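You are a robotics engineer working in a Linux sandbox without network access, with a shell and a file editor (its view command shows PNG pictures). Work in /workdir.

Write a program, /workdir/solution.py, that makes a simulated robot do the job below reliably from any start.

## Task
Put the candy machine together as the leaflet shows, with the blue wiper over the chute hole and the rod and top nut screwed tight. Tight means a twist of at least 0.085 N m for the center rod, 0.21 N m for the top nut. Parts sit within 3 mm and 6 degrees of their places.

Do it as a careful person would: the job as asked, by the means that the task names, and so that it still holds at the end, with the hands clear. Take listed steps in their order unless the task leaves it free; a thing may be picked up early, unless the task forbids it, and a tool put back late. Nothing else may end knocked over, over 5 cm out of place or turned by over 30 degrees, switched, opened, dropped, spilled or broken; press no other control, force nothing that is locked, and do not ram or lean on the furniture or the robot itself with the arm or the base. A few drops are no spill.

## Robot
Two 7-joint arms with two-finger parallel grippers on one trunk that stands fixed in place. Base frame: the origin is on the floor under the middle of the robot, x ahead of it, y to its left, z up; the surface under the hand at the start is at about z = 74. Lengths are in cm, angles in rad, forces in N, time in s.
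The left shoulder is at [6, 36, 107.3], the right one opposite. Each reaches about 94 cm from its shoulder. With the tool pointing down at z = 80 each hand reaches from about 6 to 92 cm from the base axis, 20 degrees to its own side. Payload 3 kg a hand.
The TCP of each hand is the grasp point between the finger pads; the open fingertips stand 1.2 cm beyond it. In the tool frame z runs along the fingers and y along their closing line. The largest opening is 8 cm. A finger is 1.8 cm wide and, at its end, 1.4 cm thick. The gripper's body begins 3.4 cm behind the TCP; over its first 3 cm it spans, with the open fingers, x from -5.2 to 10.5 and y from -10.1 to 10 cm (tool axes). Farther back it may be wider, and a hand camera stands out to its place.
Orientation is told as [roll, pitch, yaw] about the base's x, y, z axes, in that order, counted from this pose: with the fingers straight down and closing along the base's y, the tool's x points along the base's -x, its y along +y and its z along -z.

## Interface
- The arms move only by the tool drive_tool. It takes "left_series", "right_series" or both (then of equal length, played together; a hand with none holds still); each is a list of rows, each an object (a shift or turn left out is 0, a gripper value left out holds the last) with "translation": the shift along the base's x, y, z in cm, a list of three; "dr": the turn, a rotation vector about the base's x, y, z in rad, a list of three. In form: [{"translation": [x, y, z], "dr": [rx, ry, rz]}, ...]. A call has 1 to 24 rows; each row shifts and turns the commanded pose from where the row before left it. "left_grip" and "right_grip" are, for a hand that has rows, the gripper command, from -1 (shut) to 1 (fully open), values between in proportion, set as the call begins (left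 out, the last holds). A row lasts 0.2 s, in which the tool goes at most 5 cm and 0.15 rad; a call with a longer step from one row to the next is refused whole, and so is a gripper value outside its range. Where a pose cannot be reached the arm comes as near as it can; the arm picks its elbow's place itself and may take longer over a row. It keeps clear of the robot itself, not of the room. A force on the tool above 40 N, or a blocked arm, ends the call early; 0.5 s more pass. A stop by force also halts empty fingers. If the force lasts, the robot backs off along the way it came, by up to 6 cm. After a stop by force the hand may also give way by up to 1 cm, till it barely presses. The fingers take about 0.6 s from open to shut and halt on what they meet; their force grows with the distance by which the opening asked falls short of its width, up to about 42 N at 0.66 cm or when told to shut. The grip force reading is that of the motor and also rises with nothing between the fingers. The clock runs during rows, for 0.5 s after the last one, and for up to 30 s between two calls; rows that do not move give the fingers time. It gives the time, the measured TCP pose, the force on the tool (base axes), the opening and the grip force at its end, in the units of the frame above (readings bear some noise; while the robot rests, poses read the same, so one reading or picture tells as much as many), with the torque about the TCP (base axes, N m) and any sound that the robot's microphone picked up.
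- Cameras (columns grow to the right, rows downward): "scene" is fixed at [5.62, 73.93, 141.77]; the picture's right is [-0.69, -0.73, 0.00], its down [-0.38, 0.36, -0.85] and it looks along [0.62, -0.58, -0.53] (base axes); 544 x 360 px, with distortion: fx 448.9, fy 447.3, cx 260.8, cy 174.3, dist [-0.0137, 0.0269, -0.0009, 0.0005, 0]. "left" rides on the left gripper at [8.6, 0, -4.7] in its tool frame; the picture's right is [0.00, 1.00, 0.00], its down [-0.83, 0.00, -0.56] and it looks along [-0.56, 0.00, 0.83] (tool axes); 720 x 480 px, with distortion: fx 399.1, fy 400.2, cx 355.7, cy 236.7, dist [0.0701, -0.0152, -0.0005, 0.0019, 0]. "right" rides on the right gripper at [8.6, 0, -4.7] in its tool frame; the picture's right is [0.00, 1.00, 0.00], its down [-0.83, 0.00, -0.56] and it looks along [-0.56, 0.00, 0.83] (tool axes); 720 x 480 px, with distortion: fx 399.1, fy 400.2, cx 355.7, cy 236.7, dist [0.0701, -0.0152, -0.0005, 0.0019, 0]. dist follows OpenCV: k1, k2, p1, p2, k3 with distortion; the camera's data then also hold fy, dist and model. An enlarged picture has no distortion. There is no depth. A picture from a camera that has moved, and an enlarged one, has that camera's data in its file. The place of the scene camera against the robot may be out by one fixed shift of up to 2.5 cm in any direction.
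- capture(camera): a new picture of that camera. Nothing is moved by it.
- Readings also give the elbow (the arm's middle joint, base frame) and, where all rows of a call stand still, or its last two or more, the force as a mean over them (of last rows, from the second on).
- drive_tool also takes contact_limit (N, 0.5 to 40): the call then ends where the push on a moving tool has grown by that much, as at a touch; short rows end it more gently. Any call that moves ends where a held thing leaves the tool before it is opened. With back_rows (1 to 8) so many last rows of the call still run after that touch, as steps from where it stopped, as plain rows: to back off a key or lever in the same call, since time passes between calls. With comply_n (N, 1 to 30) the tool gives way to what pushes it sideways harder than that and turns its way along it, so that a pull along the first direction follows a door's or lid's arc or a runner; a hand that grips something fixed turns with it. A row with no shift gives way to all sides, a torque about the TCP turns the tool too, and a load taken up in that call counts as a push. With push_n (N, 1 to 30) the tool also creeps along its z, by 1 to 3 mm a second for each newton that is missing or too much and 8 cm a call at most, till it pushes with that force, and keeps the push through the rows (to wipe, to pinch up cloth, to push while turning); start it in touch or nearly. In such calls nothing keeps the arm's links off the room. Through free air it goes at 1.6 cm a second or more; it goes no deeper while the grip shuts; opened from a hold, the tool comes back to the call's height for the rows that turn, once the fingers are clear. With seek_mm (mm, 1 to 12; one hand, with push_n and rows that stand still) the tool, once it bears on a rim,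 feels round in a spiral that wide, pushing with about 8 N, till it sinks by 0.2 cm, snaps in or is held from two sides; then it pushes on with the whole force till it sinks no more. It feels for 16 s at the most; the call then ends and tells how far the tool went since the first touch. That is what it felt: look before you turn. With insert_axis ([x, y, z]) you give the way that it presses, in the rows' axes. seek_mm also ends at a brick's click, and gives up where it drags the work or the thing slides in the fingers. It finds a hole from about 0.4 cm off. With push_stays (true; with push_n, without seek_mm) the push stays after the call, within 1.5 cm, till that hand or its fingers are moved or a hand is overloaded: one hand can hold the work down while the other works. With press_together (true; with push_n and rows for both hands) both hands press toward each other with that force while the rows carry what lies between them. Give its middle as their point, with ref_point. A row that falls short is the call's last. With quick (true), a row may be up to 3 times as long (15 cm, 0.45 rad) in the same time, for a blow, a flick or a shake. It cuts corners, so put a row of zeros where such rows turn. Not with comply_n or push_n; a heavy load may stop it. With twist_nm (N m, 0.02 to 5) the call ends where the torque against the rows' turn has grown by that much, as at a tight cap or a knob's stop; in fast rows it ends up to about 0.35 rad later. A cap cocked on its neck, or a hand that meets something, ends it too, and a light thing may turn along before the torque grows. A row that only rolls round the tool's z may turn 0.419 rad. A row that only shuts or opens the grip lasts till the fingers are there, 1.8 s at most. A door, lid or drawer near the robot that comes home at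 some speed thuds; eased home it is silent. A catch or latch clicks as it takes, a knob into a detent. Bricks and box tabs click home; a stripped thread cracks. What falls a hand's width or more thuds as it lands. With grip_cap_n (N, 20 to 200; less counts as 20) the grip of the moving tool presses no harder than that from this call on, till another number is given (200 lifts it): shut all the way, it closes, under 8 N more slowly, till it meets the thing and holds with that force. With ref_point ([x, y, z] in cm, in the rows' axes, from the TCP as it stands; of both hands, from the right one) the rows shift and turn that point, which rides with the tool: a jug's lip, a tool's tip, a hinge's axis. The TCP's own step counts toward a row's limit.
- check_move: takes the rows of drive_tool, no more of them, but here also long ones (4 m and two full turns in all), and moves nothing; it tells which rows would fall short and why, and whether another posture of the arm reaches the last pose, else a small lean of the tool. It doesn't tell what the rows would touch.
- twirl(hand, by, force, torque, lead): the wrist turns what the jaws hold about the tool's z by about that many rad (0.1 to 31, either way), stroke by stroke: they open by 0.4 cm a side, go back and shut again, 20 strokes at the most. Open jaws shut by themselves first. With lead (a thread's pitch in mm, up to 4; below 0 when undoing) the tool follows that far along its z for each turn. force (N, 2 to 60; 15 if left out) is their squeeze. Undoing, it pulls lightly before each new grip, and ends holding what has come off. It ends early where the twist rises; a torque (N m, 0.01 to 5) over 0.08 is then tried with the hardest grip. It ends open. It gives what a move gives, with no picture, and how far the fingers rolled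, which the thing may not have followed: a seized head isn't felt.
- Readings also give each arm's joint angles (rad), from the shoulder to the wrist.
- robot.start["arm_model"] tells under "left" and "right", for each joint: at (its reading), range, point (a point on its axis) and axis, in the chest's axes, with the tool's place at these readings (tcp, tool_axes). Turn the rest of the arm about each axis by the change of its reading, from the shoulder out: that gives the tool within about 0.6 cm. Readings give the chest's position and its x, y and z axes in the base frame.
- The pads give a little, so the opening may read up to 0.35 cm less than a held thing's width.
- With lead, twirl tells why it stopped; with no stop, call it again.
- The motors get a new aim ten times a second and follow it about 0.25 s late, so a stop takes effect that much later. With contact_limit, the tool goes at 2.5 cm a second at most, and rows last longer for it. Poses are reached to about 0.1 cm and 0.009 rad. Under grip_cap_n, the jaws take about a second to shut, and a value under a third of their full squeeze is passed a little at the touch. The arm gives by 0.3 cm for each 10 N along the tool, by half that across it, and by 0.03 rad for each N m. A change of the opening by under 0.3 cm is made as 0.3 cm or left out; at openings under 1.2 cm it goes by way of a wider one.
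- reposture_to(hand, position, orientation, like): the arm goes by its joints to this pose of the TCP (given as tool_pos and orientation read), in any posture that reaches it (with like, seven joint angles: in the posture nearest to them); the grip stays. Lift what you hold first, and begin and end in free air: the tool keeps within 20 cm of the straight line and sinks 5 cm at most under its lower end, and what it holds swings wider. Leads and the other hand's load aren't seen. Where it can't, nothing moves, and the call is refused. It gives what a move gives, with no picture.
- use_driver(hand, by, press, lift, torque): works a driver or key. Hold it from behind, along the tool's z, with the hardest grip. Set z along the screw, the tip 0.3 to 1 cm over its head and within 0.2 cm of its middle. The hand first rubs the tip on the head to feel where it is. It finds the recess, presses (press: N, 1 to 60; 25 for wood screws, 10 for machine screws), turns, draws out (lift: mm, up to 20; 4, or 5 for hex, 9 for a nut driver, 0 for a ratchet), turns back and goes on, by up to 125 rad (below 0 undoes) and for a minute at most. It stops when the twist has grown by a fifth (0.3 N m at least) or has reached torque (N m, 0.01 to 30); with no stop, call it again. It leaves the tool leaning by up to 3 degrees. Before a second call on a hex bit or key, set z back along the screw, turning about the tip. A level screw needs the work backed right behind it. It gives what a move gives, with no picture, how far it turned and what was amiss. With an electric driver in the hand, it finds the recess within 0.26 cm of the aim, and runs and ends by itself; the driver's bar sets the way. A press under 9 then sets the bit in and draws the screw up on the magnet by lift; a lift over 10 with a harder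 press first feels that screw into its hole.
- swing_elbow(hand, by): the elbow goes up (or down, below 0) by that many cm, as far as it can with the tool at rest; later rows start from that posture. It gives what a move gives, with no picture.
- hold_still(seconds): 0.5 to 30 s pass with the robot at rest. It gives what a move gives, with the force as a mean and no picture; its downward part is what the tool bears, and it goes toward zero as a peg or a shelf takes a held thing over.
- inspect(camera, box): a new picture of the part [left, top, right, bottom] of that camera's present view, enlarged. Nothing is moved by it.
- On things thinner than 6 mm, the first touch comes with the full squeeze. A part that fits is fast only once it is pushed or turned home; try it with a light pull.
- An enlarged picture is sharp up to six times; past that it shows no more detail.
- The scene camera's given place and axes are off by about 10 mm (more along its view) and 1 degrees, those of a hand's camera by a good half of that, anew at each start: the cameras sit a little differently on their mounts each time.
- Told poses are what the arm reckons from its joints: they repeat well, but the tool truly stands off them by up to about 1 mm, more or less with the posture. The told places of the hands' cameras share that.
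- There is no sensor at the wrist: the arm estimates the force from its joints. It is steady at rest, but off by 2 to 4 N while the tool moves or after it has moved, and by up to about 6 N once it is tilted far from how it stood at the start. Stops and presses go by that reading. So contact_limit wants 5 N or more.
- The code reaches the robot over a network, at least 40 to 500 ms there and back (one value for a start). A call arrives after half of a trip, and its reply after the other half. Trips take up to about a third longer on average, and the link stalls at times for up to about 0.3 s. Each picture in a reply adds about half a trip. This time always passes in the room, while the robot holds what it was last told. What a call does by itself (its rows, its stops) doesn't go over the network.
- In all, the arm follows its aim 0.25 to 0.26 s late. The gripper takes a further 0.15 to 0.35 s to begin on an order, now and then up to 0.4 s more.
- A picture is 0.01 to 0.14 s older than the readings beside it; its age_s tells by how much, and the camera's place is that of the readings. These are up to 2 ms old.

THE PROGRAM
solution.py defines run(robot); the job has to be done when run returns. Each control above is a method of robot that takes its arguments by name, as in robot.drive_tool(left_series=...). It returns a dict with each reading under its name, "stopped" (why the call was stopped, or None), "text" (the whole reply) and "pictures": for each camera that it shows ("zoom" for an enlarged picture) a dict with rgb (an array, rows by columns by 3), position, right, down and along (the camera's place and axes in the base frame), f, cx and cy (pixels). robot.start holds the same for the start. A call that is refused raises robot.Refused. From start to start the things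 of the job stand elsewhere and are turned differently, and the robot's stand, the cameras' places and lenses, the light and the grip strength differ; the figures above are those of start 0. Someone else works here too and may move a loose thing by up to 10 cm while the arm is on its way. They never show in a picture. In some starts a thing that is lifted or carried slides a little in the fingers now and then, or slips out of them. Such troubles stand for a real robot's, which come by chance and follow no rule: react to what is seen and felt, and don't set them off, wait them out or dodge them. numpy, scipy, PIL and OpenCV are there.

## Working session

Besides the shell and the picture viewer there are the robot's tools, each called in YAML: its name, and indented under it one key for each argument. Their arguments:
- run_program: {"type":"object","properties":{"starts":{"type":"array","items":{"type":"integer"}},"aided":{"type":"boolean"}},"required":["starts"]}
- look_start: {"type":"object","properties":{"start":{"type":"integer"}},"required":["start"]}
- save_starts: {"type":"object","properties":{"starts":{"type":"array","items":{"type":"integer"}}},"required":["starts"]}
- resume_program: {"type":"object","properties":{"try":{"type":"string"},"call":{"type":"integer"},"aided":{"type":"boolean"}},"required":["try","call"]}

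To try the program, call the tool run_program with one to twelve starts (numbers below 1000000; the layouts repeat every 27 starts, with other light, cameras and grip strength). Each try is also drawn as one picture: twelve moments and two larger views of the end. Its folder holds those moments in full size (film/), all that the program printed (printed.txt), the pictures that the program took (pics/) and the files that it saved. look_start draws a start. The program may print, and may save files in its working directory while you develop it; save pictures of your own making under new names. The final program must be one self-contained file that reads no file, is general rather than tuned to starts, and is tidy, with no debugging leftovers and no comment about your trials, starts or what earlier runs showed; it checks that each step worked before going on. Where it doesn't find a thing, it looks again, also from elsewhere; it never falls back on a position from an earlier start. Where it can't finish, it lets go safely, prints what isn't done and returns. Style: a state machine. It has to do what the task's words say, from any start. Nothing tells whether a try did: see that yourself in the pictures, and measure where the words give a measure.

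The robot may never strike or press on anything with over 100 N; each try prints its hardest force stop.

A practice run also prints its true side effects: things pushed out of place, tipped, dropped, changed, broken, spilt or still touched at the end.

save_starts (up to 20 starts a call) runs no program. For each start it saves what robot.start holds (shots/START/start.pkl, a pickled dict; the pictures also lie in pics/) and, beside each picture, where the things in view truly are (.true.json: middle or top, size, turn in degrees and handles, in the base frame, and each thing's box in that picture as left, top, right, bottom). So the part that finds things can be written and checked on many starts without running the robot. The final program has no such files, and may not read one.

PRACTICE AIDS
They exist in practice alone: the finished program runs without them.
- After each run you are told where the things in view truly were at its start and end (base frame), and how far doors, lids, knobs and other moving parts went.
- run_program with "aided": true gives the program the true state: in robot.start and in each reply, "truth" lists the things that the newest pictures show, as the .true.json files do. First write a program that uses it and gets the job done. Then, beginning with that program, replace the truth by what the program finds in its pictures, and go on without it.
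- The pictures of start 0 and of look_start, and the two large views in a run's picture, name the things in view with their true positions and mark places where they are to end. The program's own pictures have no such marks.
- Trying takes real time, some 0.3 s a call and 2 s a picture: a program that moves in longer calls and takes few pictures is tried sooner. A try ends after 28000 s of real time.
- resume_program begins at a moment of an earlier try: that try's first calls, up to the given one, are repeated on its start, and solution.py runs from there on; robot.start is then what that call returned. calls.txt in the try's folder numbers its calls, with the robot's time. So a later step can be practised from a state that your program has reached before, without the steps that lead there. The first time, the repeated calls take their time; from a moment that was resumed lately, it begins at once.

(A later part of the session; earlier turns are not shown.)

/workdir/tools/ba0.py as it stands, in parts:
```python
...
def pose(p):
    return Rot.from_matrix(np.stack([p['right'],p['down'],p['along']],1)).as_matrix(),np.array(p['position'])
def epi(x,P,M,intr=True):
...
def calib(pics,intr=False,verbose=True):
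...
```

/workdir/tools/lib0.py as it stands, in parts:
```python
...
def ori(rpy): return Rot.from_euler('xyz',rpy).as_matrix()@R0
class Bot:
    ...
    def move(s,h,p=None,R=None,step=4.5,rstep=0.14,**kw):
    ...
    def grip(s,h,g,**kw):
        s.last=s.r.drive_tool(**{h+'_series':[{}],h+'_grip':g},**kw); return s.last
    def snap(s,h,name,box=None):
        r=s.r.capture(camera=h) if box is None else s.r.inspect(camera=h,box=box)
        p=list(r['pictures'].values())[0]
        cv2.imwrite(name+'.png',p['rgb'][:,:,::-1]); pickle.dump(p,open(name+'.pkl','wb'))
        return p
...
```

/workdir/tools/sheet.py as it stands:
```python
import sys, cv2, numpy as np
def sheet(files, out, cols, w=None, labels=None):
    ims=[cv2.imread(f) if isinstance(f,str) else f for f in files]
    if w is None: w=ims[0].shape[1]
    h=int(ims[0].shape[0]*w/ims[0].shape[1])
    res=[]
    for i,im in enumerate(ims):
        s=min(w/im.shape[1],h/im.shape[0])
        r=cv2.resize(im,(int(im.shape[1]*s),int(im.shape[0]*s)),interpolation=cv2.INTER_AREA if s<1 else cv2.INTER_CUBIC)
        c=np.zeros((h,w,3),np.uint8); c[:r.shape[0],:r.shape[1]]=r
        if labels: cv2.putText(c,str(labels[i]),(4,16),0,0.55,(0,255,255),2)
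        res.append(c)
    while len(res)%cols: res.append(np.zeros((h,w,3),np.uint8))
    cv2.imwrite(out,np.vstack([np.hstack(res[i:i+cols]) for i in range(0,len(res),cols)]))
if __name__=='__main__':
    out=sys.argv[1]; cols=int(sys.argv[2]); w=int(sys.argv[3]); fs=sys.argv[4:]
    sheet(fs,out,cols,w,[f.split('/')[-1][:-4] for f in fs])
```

```bash
cd /workdir/runs/005_start0; python3 - <<'EOF'
import pickle,glob,os
fs=sorted(glob.glob('*_r.pkl'),key=lambda f:pickle.load(open(f,'rb'))['t'])
for f in fs:
    r=pickle.load(open(f,'rb')); h='right' if r['t']>=pickle.load(open('calR0_r.pkl','rb'))['t'] else 'left'
    print(f[:-6],r['t'],r[h+'_tool_pos'],r[h+'_orientation'],r[h+'_joint angles'],r[h+'_elbow'],r[h+'_force'],r[h+'_wrist_torque'])
EOF
ls film
```

```text
calL0 3.2 [57.31, 24.99, 100.77] [-0.002, 0.004, -0.002] [0.209, 0.007, 0.002, 2.231, 0.003, 0.906, 0.206] [14.3, 34.19, 138.8] [-0.4, -1.7, 1.2] [0.16, -0.22, 0.03]
calL1 5.9 [63.65, 14.01, 100.76] [0.003, 0.002, 1.05] [0.349, 0.267, 0.016, 1.883, -0.003, 0.995, 1.417] [21.31, 30.29, 135.6] [-1.3, 1.9, 0.1] [-0.03, -0.14, 0.12]
calL2 7.7 [69.59, 24.37, 103.6] [-0.005, 0.428, 1.046] [0.063, 0.44, 0.01, 1.548, 0.389, 1.361, 0.997] [26.9, 34.59, 132.4] [-0.8, 0.6, 2.2] [0.11, -0.28, 0.21]
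calL3 10.7 [71.86, 24.5, 103.61] [0.002, 0.51, -0.353] [0.161, 0.941, 0.101, 0.674, -0.154, 2.035, -0.145] [35.8, 30.29, 119.31] [0.0, -0.5, -0.8] [0.1, 0.14, -0.05]
calL4 13.5 [67.74, 37.43, 100.77] [0.002, 0.005, -1.395] [-0.241, 0.276, 0.237, 1.881, -0.082, 0.993, -1.365] [22.31, 38.01, 135.49] [1.0, 0.3, 1.0] [-0.02, -0.06, 0.21]
calL5 15.1 [69.91, 25.75, 103.68] [-0.002, 0.417, -1.388] [0.08, 0.454, 0.23, 1.532, -0.475, 1.396, -0.949] [26.88, 32.4, 132.19] [-1.4, 0.6, -1.9] [0.06, -0.35, -0.03]
calL6 17.6 [73.78, 29.39, 102.98] [0.003, 0.249, -2.276] [-0.161, 0.389, 0.346, 1.707, -0.415, 0.967, -1.904] [25.39, 36.27, 133.6] [-1.3, -1.2, -0.6] [0.09, -0.41, 0.13]
base0 29.7 [70.2, 10.16, 99.08] [0.0, 0.068, 0.004] [0.192, 0.565, 0.236, 1.473, -0.108, 1.182, 0.443] [28.9, 29.6, 129.68] [-0.1, 0.3, 3.2] [0.09, -0.33, 0.11]
base1 33.9 [73.62, 9.74, 99.94] [0.014, 0.306, -0.199] [0.305, 1.129, 0.208, 0.433, -0.141, 1.89, 0.199] [36.0, 24.79, 113.52] [0.5, 0.5, -0.2] [0.03, 0.05, 0.16]
base2 39.2 [73.29, 13.85, 99.0] [0.004, 0.075, -1.393] [0.065, 0.623, 0.358, 1.412, -0.293, 1.19, -0.913] [30.51, 31.51, 128.5] [1.6, 1.4, 1.5] [-0.22, 0.01, 0.17]
base3 43.4 [76.02, 21.57, 96.98] [-0.004, -0.363, -1.747] [-0.286, 0.7, 0.545, 1.443, 0.024, 1.087, -1.611] [31.91, 39.21, 126.9] [1.6, -1.8, 2.6] [0.19, 0.09, 0.03]
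base4 50.3 [70.34, 7.11, 100.78] [-0.003, 0.071, 0.702] [0.339, 0.565, 0.089, 1.422, 0.021, 1.185, 1.108] [28.31, 27.41, 129.6] [0.5, 1.2, 1.4] [0.01, -0.08, 0.04]
base5 55.2 [55.16, 10.18, 94.33] [0.002, -0.663, -0.002] [0.463, 0.124, -0.037, 2.372, -1.463, 0.255, 1.805] [16.99, 30.91, 137.62] [-1.1, 1.1, 1.7] [-0.15, -0.18, 0.07]
post0 56.9 [55.17, 10.22, 95.75] [0.002, -0.647, -0.003] [0.454, 0.089, -0.028, 2.389, -1.34, 0.258, 1.681] [16.0, 31.41, 138.01] [-1.4, 0.9, -0.8] [-0.08, -0.53, -0.09]
post1 61.4 [67.59, 13.85, 96.96] [0.002, -0.278, -0.525] [0.202, 0.321, 0.141, 2.005, 0.01, 0.546, -0.201] [23.08, 31.32, 134.7] [1.0, -1.3, 0.4] [0.25, -0.16, 0.05]
side0 65.7 [59.83, 24.53, 96.06] [-0.003, -0.356, -1.04] [-0.044, 0.087, 0.223, 2.339, 0.504, 0.539, -1.276] [16.91, 34.61, 138.09] [0.6, 0.6, 1.3] [0.09, 0.04, 0.16]
seat0 70.2 [60.76, 12.0, 90.49] [-0.005, 0.077, -0.53] [0.19, 0.405, 0.237, 1.967, -0.127, 0.86, -0.031] [25.08, 30.4, 133.19] [0.6, 1.7, 0.4] [-0.13, -0.06, -0.04]
seat1 75.8 [56.31, 5.75, 88.22] [0.005, -0.276, 0.522] [0.442, 0.36, 0.127, 2.147, -0.55, 0.578, 1.536] [22.5, 27.0, 134.0] [-0.1, 1.1, 1.3] [-0.07, -0.2, -0.05]
dish0 83.0 [58.14, 29.56, 92.28] [0.002, 0.073, -1.049] [0.208, 0.168, -0.073, 2.265, -0.068, 0.754, -0.86] [19.2, 33.8, 137.11] [0.4, -1.8, 0.0] [0.32, -0.16, -0.01]
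dish1 89.3 [40.48, 25.87, 88.71] [-0.003, -0.588, 0.002] [-0.834, -0.623, 1.62, 2.827, 2.225, 0.208, -1.278] [-0.5, 16.6, 132.7] [0.0, 0.7, 2.4] [-0.14, -0.16, 0.1]
lid0 96.9 [71.44, 27.49, 91.98] [-0.002, 0.072, -1.047] [-0.581, 0.745, 0.887, 1.681, -0.695, 1.103, -0.506] [30.59, 44.51, 127.0] [-0.9, 1.3, 0.6] [-0.03, -0.26, 0.16]
lid1 103.8 [53.69, 23.76, 88.55] [0.0, -0.592, 0.002] [-1.986, -0.286, 2.311, 2.724, 0.038, -0.332, 0.367] [17.29, 25.39, 135.99] [-0.1, 1.2, 0.3] [0.02, -0.24, 0.05]
globe0 110.8 [52.09, 50.82, 90.75] [-0.003, -0.708, 0.001] [-0.33, 0.075, 0.098, 2.484, 2.213, 0.183, -2.403] [16.19, 38.7, 138.2] [0.0, 2.4, 0.4] [-0.16, -0.23, -0.08]
globe1 116.4 [68.35, 41.83, 99.75] [-0.003, -0.1, 1.044] [-0.724, 0.356, 0.707, 1.901, -0.386, 0.942, 1.213] [22.2, 43.19, 134.71] [0.1, -0.3, 1.5] [0.04, -0.11, 0.09]
calR0 122.3 [57.38, -19.92, 100.79] [-0.002, 0.002, -0.002] [0.143, 0.047, 0.161, 2.183, -0.012, 0.913, 0.314] [15.28, -33.29, 138.5] [0.2, 0.9, -0.2] [-0.07, 0.16, 0.08]
calR1 124.9 [63.67, -9.18, 100.73] [0.002, 0.005, -1.051] [0.314, 0.323, 0.133, 1.806, -0.044, 1.014, 1.513] [22.6, -29.48, 134.7] [0.2, -0.2, 1.1] [-0.06, 0.02, -0.02]
calR2 126.5 [69.62, -19.35, 103.74] [0.007, 0.426, -1.034] [0.028, 0.463, 0.147, 1.522, 0.344, 1.332, 1.087] [27.4, -34.21, 131.89] [1.3, 1.4, -0.8] [0.05, 0.12, -0.07]
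calR3 129.7 [71.31, -19.45, 103.44] [-0.016, 0.496, 0.133] [0.187, 1.091, 0.19, 0.408, -0.113, 2.143, 0.145] [36.89, -28.47, 114.71] [1.4, -1.0, 0.6] [0.27, -0.04, -0.16]
calR4 132.9 [67.8, -32.4, 100.7] [0.004, 0.005, 1.393] [-0.201, 0.284, 0.283, 1.873, -0.099, 1.0, -1.271] [22.59, -37.11, 135.41] [0.5, 0.8, 0.0] [0.03, 0.12, 0.02]
calR5 134.6 [69.88, -20.7, 103.64] [-0.002, 0.426, 1.393] [0.138, 0.51, 0.262, 1.449, -0.487, 1.456, -0.888] [27.9, -30.81, 131.0] [0.9, -0.1, 1.3] [0.07, 0.02, -0.01]
calR6 137.0 [73.77, -24.5, 103.0] [0.001, 0.248, 2.276] [-0.112, 0.428, 0.386, 1.653, -0.447, 1.019, -1.819] [26.3, -35.21, 132.89] [1.8, 0.5, 0.9] [-0.04, 0.45, 0.0]
gear0 146.0 [57.46, -23.24, 91.43] [0.0, -0.016, 1.222] [0.0, 0.183, 0.237, 2.292, -0.049, 0.665, -0.948] [19.61, -34.0, 136.89] [0.4, 0.1, -0.4] [0.16, 0.15, -0.17]
gear1 151.7 [40.54, -25.25, 89.16] [-0.002, -0.592, 0.351] [-0.6, -0.279, 1.152, 2.796, 2.409, 0.162, -2.119] [5.7, -26.71, 138.6] [0.4, 2.3, 1.5] [-0.1, 0.46, -0.03]
wheel0 157.2 [65.46, -10.15, 91.31] [-0.002, -0.012, 1.227] [-0.265, 0.632, 0.764, 1.805, -0.532, 0.915, -0.494] [30.08, -36.61, 129.29] [0.2, 0.3, 1.5] [-0.06, 0.04, -0.02]
wheel1 163.0 [48.47, -12.17, 88.95] [-0.004, -0.59, 0.354] [-1.815, -0.239, 2.344, 2.747, -0.101, -0.353, 0.346] [14.91, -24.69, 136.6] [-0.4, 1.6, 0.5] [-0.06, 0.41, -0.09]
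wiper0 169.1 [65.51, -35.85, 90.82] [-0.004, -0.016, 1.224] [-0.621, 0.433, 0.646, 2.04, -0.349, 0.771, -0.991] [24.49, -43.2, 133.2] [1.1, 0.7, 1.8] [-0.09, 0.08, 0.03]
wiper1 174.3 [48.55, -37.86, 88.71] [-0.004, -0.59, 0.356] [-0.689, 0.005, 0.752, 2.642, 2.019, 0.173, -2.272] [14.4, -35.61, 138.91] [-0.2, 1.1, 1.3] [-0.01, 0.41, -0.07]
nut0 181.2 [78.31, -4.49, 90.2] [0.0, -0.014, 1.22] [0.08, 1.115, 0.668, 0.911, -0.611, 1.269, -0.606] [36.71, -28.39, 115.39] [1.5, 2.3, 1.0] [-0.2, 0.2, -0.08]
nut1 186.9 [61.44, -6.52, 88.0] [-0.003, -0.588, 0.349] [0.148, 0.475, 0.222, 2.082, -1.515, 0.086, 1.457] [27.11, -31.01, 131.73] [-1.3, 0.6, 2.0] [0.07, 0.35, -0.01]
rod0 192.9 [70.0, -27.35, 98.98] [-0.04, -0.131, 1.054] [-0.705, 0.492, 0.915, 1.874, -0.398, 0.874, -0.681] [25.01, -43.61, 132.79] [0.7, -0.8, 0.0] [0.13, 0.07, -0.01]
rod1 198.2 [55.33, -35.13, 93.22] [0.002, -0.583, 0.352] [-0.956, 0.051, 1.108, 2.543, 1.487, 0.073, -1.681] [15.1, -36.1, 138.72] [0.7, 1.9, 3.0] [-0.05, 0.57, -0.03]
00_0s.png
01_18s.png
02_33s.png
03_49s.png
04_66s.png
05_82s.png
06_95s.png
07_116s.png
08_137s.png
09_163s.png
10_183s.png
11_207s.png
```

View /workdir/runs/005_start0/film.png

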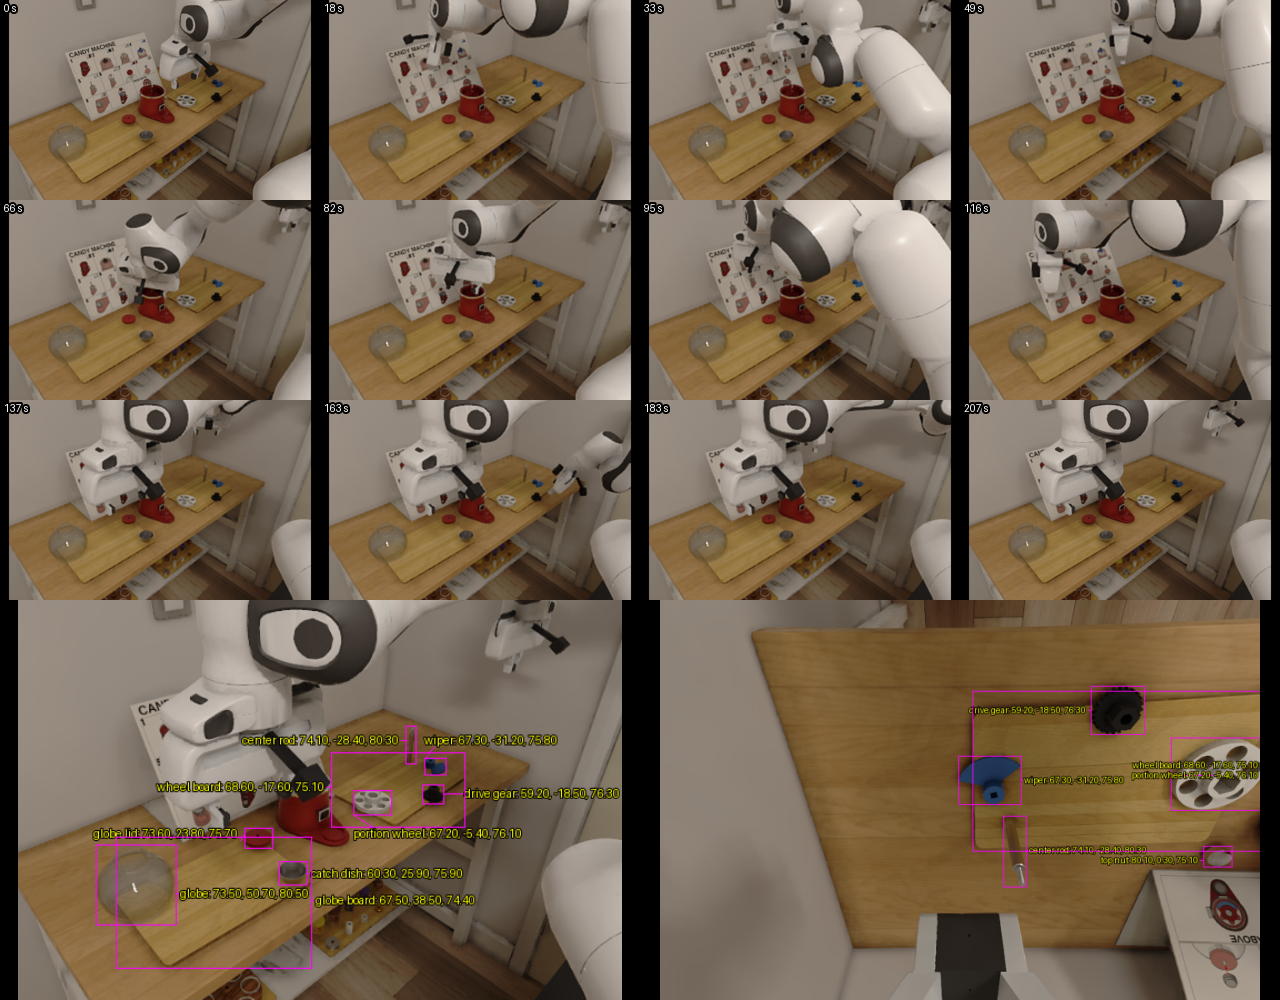

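```bash
cd /workdir
python3 - <<'EOF'
import sys; sys.path.insert(0,'tools')
from ba0 import *
d='runs/005_start0/'
for h,names in [('L',['base','post','side','seat','dish','lid','globe']),('R',['gear','wheel','wiper','nut','rod'])]:
    fs=sorted(glob.glob(d+f'cal{h}?_f.pkl')); pics=[pickle.load(open(f,'rb')) for f in fs]
    x,P,M=calib(pics); calib(pics,True)
    print([(i,j,len(a),round(float(np.median(epi(x,P,[(i,j,a,b)]))),2)) for i,j,a,b in M if len(a)>30][:30])
    calib(pics[:6]); calib([pics[i] for i in (0,1,2,4,5)]); calib([pics[i] for i in (0,2,4,6)])
    fs=[f for n in names for f in sorted(glob.glob(d+n+'?_f.pkl'))]; p2=[pickle.load(open(f,'rb')) for f in fs]
    calib(p2); calib(p2+pics); calib(p2+pics,True)
    A=[];B=[]
    for f in sorted(glob.glob(d+f'cal{h}?_f.pkl'))+fs:
        p=pickle.load(open(f,'rb')); r=pickle.load(open(f.replace('_f.','_r.'),'rb')); hh='left' if h=='L' else 'right'
        R=Rot.from_euler('xyz',r[hh+'_orientation']).as_matrix()@np.diag([-1.,1,-1])
        A.append(R.T@(p['position']-r[hh+'_tool_pos'])); B.append(Rot.from_matrix(R.T@pose(p)[0]).as_rotvec())
    print(np.median(A,0),np.std(A,0),np.median(B,0),np.std(B,0), Rot.from_rotvec(np.median(B,0)).as_matrix())
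EOF
```

```text
21 4439 3939 0.31983181238574293 [ 0.0081 -0.0022  0.0014 -0.784   0.2497 -3.0495]
21 4439 3951 0.3095256851842684 [ 0.0076 -0.001   0.0007 -0.744   0.2178 -2.4218 -0.0035 -0.0019  0.0002]
[(0, 1, 125, -0.02), (0, 2, 164, -0.15), (0, 3, 245, -0.19), (0, 4, 165, -0.01), (0, 5, 245, 0.34), (0, 6, 161, 0.14), (1, 2, 229, -0.16), (1, 3, 121, -0.13), (1, 4, 78, 0.15), (1, 5, 98, -0.14), (1, 6, 96, 0.07), (2, 3, 294, -0.22), (2, 4, 148, -0.03), (2, 5, 280, -0.35), (2, 6, 236, 0.14), (3, 4, 232, 0.18), (3, 5, 354, -0.08), (3, 6, 276, 0.32), (4, 5, 326, 0.7), (4, 6, 235, 0.31), (5, 6, 331, -0.17)]
15 3104 2748 0.29277533366021496 [ 0.0078 -0.0021  0.0018 -0.8453  0.2607 -5.4936]
10 1858 1644 0.3190328098822678 [ 0.0073 -0.0021  0.0022 -0.8303  0.2986 -4.9507]
6 1109 1005 0.2287413398536458 [ 0.0072 -0.001   0.0019 -0.9234  0.3053 -7.8932]
116 7702 6481 0.30522027494459303 [ 0.0079 -0.0024  0.0026 -0.7594  0.2013 -1.318 ]
256 19837 16785 0.3334030392039708 [ 0.0073 -0.0025  0.0024 -0.7387  0.2078 -1.3006]
256 19837 16818 0.32720978952854063 [ 0.0067 -0.0015  0.0023 -0.7098  0.2116 -1.3667 -0.002  -0.002  -0.0007]
[ 8.5588 -0.0131 -4.6903] [0.0404 0.0328 0.0346] [-0.4686 -0.4684  1.5207] [0.0014 0.0019 0.0016] [[-0.001  -0.8264 -0.5631]
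 [ 1.     -0.0011 -0.0002]
 [-0.0005 -0.5631  0.8264]]
21 2674 2248 0.29305283711450214 [-0.0097  0.0009  0.004  -0.3675 -0.0911 -1.4867]
21 2674 2247 0.2942392336391958 [-0.01    0.0004  0.0039 -0.3872 -0.0938 -1.5326 -0.0015  0.0011 -0.0003]
[(0, 1, 89, 0.17), (0, 2, 102, 0.04), (0, 3, 119, -0.15), (0, 4, 64, -0.21), (0, 5, 93, 0.01), (0, 6, 65, -0.18), (1, 2, 169, -0.08), (1, 3, 111, -0.04), (1, 4, 37, -0.08), (1, 5, 73, 0.06), (1, 6, 73, 0.06), (2, 3, 237, 0.03), (2, 4, 82, 0.09), (2, 5, 204, 0.0), (2, 6, 183, -0.05), (3, 4, 99, 0.08), (3, 5, 214, 0.08), (3, 6, 154, -0.02), (4, 5, 167, 0.1), (4, 6, 134, -0.12), (5, 6, 205, -0.13)]
15 1860 1593 0.2600429126289659 [-0.0094  0.0007  0.0042 -0.3559 -0.0781 -1.4841]
10 1080 920 0.29369500086115385 [-0.0096  0.0002  0.0055 -0.3331 -0.0968 -0.3675]
6 630 514 0.35497218156098587 [-0.0105  0.0016  0.0033 -0.4012 -0.091  -1.3668]
31 2087 1663 0.322384560815926 [-0.006   0.0025  0.0052 -0.2579  0.2839 -0.2083]
100 6952 5640 0.33769655163949097 [-0.0072  0.0019  0.0047 -0.4031  0.0172 -0.0052]
100 6952 5650 0.3319968985959726 [-0.0093  0.0004  0.0052 -0.4217  0.0408 -0.0388 -0.0005  0.0022 -0.0029]
[ 8.5638  0.0562 -4.7303] [0.0505 0.0321 0.0446] [-0.4675 -0.4686  1.521 ] [0.0019 0.0015 0.0013] [[-0.0015 -0.8268 -0.5625]
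 [ 1.     -0.0011 -0.001 ]
 [ 0.0002 -0.5625  0.8268]]
```

```bash
cd /workdir/runs/005_start0; python3 - <<'EOF'
import sys; sys.path.insert(0,'/workdir/tools')
from sheet import sheet
import cv2, numpy as np
ims=[cv2.imread(f'fing{g}.png')[330:] for g in (1,0,-1)]
ims+=[cv2.imread(f'/workdir/shots/{s}/pics/000_{h}.png')[330:] for s,h in [(1,'left'),(11,'right')]]
im=np.vstack(ims); im=(255*(im/255.)**0.6).astype(np.uint8)
cv2.imwrite('/tmp/a.png',cv2.resize(im,None,fx=2,fy=2,interpolation=cv2.INTER_CUBIC))
fs=['base0','base1','base3','base5','post0','post1','side0','seat1','globe0']
sheet([cv2.imread(f+'.png')[::-1,::-1].copy() for f in fs],'/tmp/b.png',3,560,fs)
EOF
```

```text
(no output)
```

View /tmp/a.png

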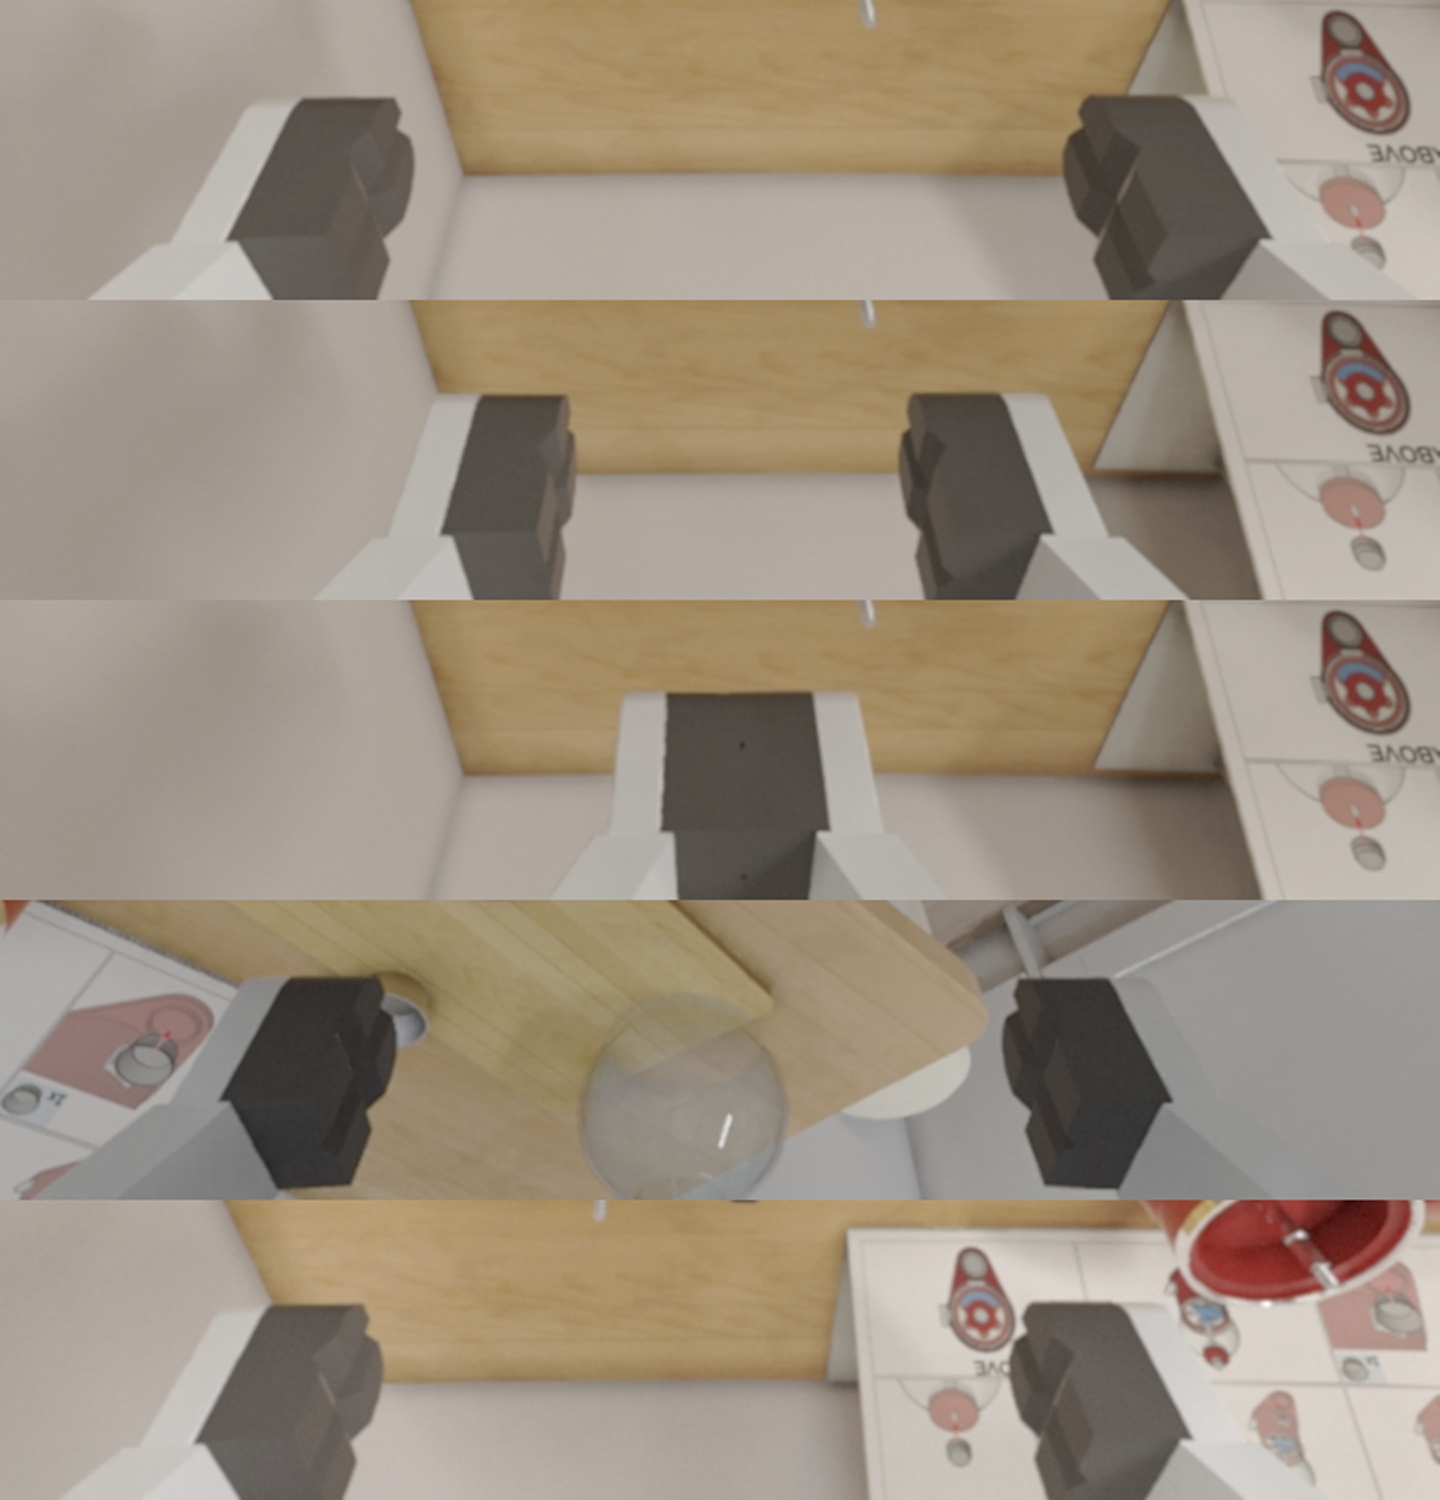

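View /tmp/b.png

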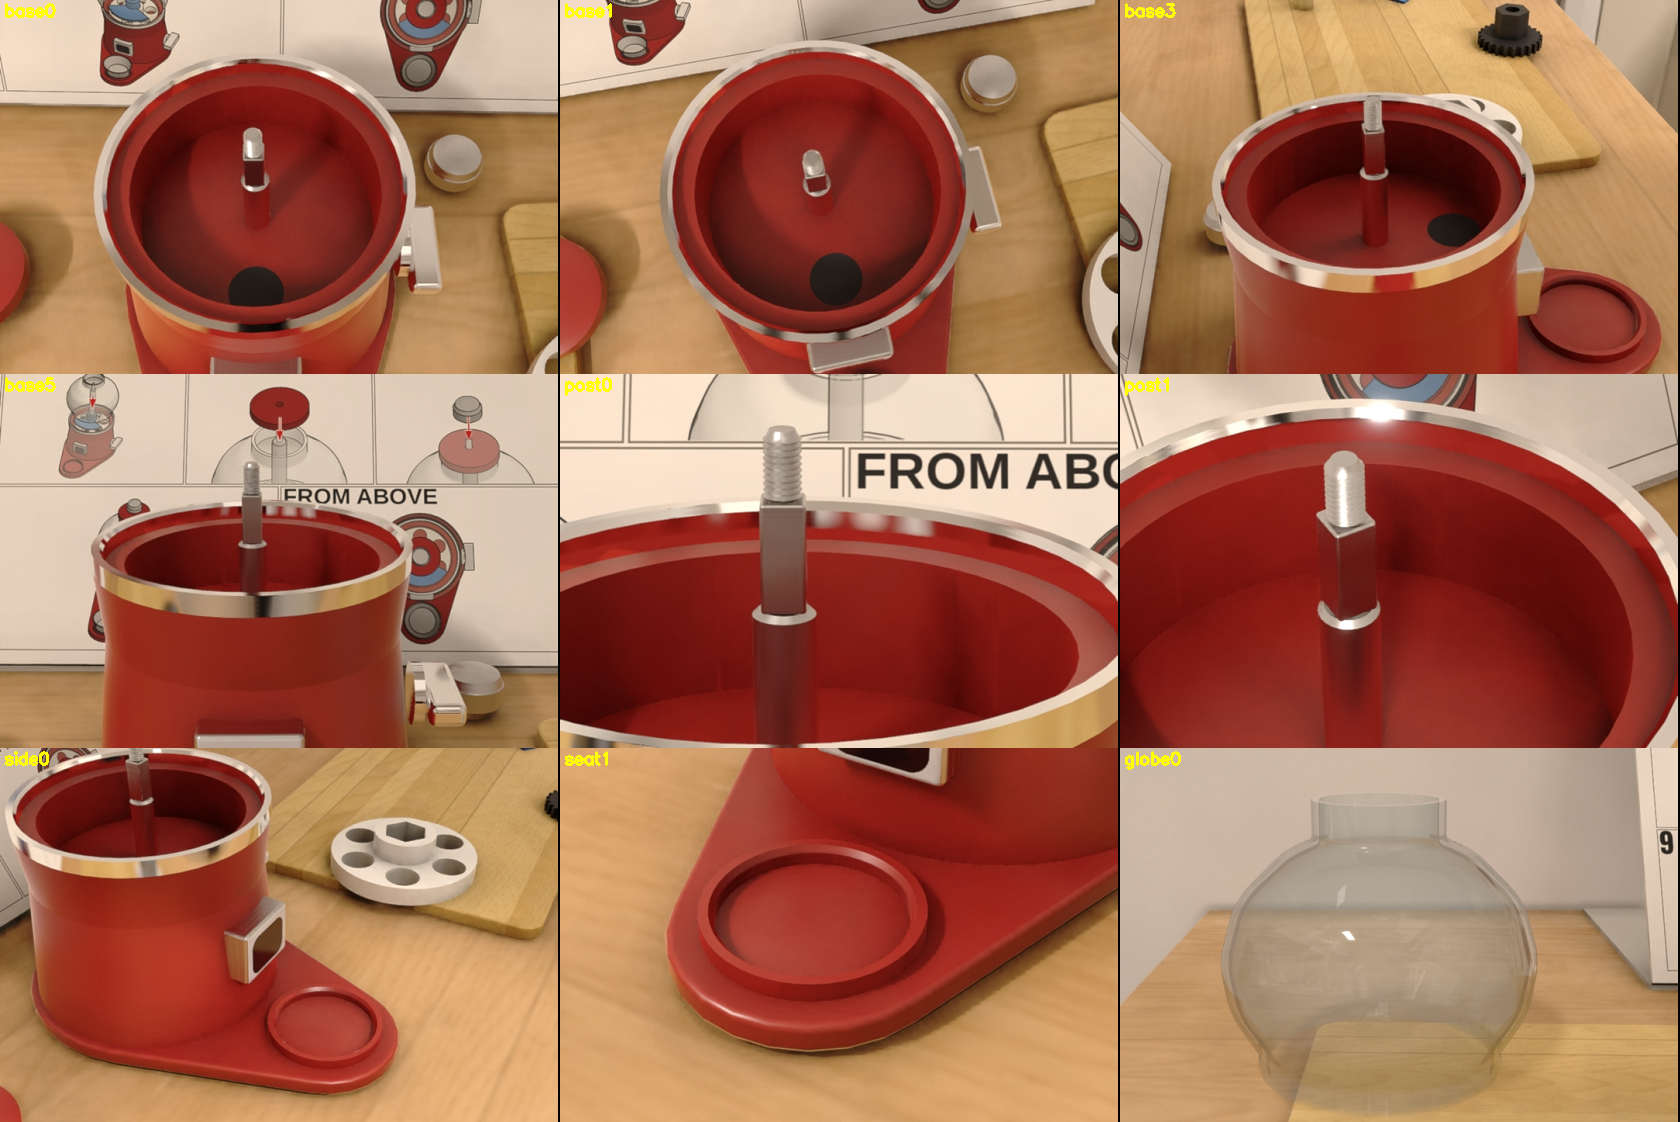

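```bash
cd /workdir; cat tools/lib0.py > solution.py; cat >> solution.py <<'EOF'
def run(robot):
    np.set_printoptions(precision=3,suppress=True,linewidth=200)
    b=Bot(robot)
    b.move('left',[58,25,102],ori([0,0.3,0])); b.move('right',[58,-25,102],ori([0,0.3,0]))
    for h in ['left','right']:
        for g,boxes in [(1,[[70,340,280,480],[440,340,650,480]]),(0,[[200,280,520,480]]),(-0.7,[[255,340,465,480]])]:
            b.grip(h,g); r=robot.hold_still(seconds=0.5)
            for i,box in enumerate(boxes):
                p=b.snap(h,f'f_{h}_{g}_{i}',box); p['width']=r[h+'_width']; p['reading']={k:v for k,v in r.items() if k!='pictures'}
                pickle.dump(p,open(f'f_{h}_{g}_{i}.pkl','wb'))
    h='left'
    b.move(h,[72,12,100],ori([0,0,0]))
    for d in [[0,0,0],[.05,0,0],[.05,0,0],[.05,0,0],[-.05,0,0],[-.05,0,0],[0,.05,0],[0,.05,0],[0,-.05,0],[0,-.05,0],[0,0,-1],[0,0,-1],[0,0,1],[0.3,0,0],[-0.3,0,0]]:
        r=robot.drive_tool(left_series=[{'translation':d}]); r2=robot.hold_still(seconds=0.5)
        s=''
        if d[2]!=0:
            p=robot.capture(camera=h)['pictures'][h]; R=ori(r2[h+'_orientation']); s=str(R.T@(p['position']-r2[h+'_tool_pos']))+str(R.T@p['along'])
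        print(d,r[h+'_tool_pos'],r2[h+'_tool_pos'],r[h+'_orientation'],r2[h+'_orientation'],r2[h+'_force'],r2[h+'_wrist_torque'],s)
EOF
```

```text
(no output)
```

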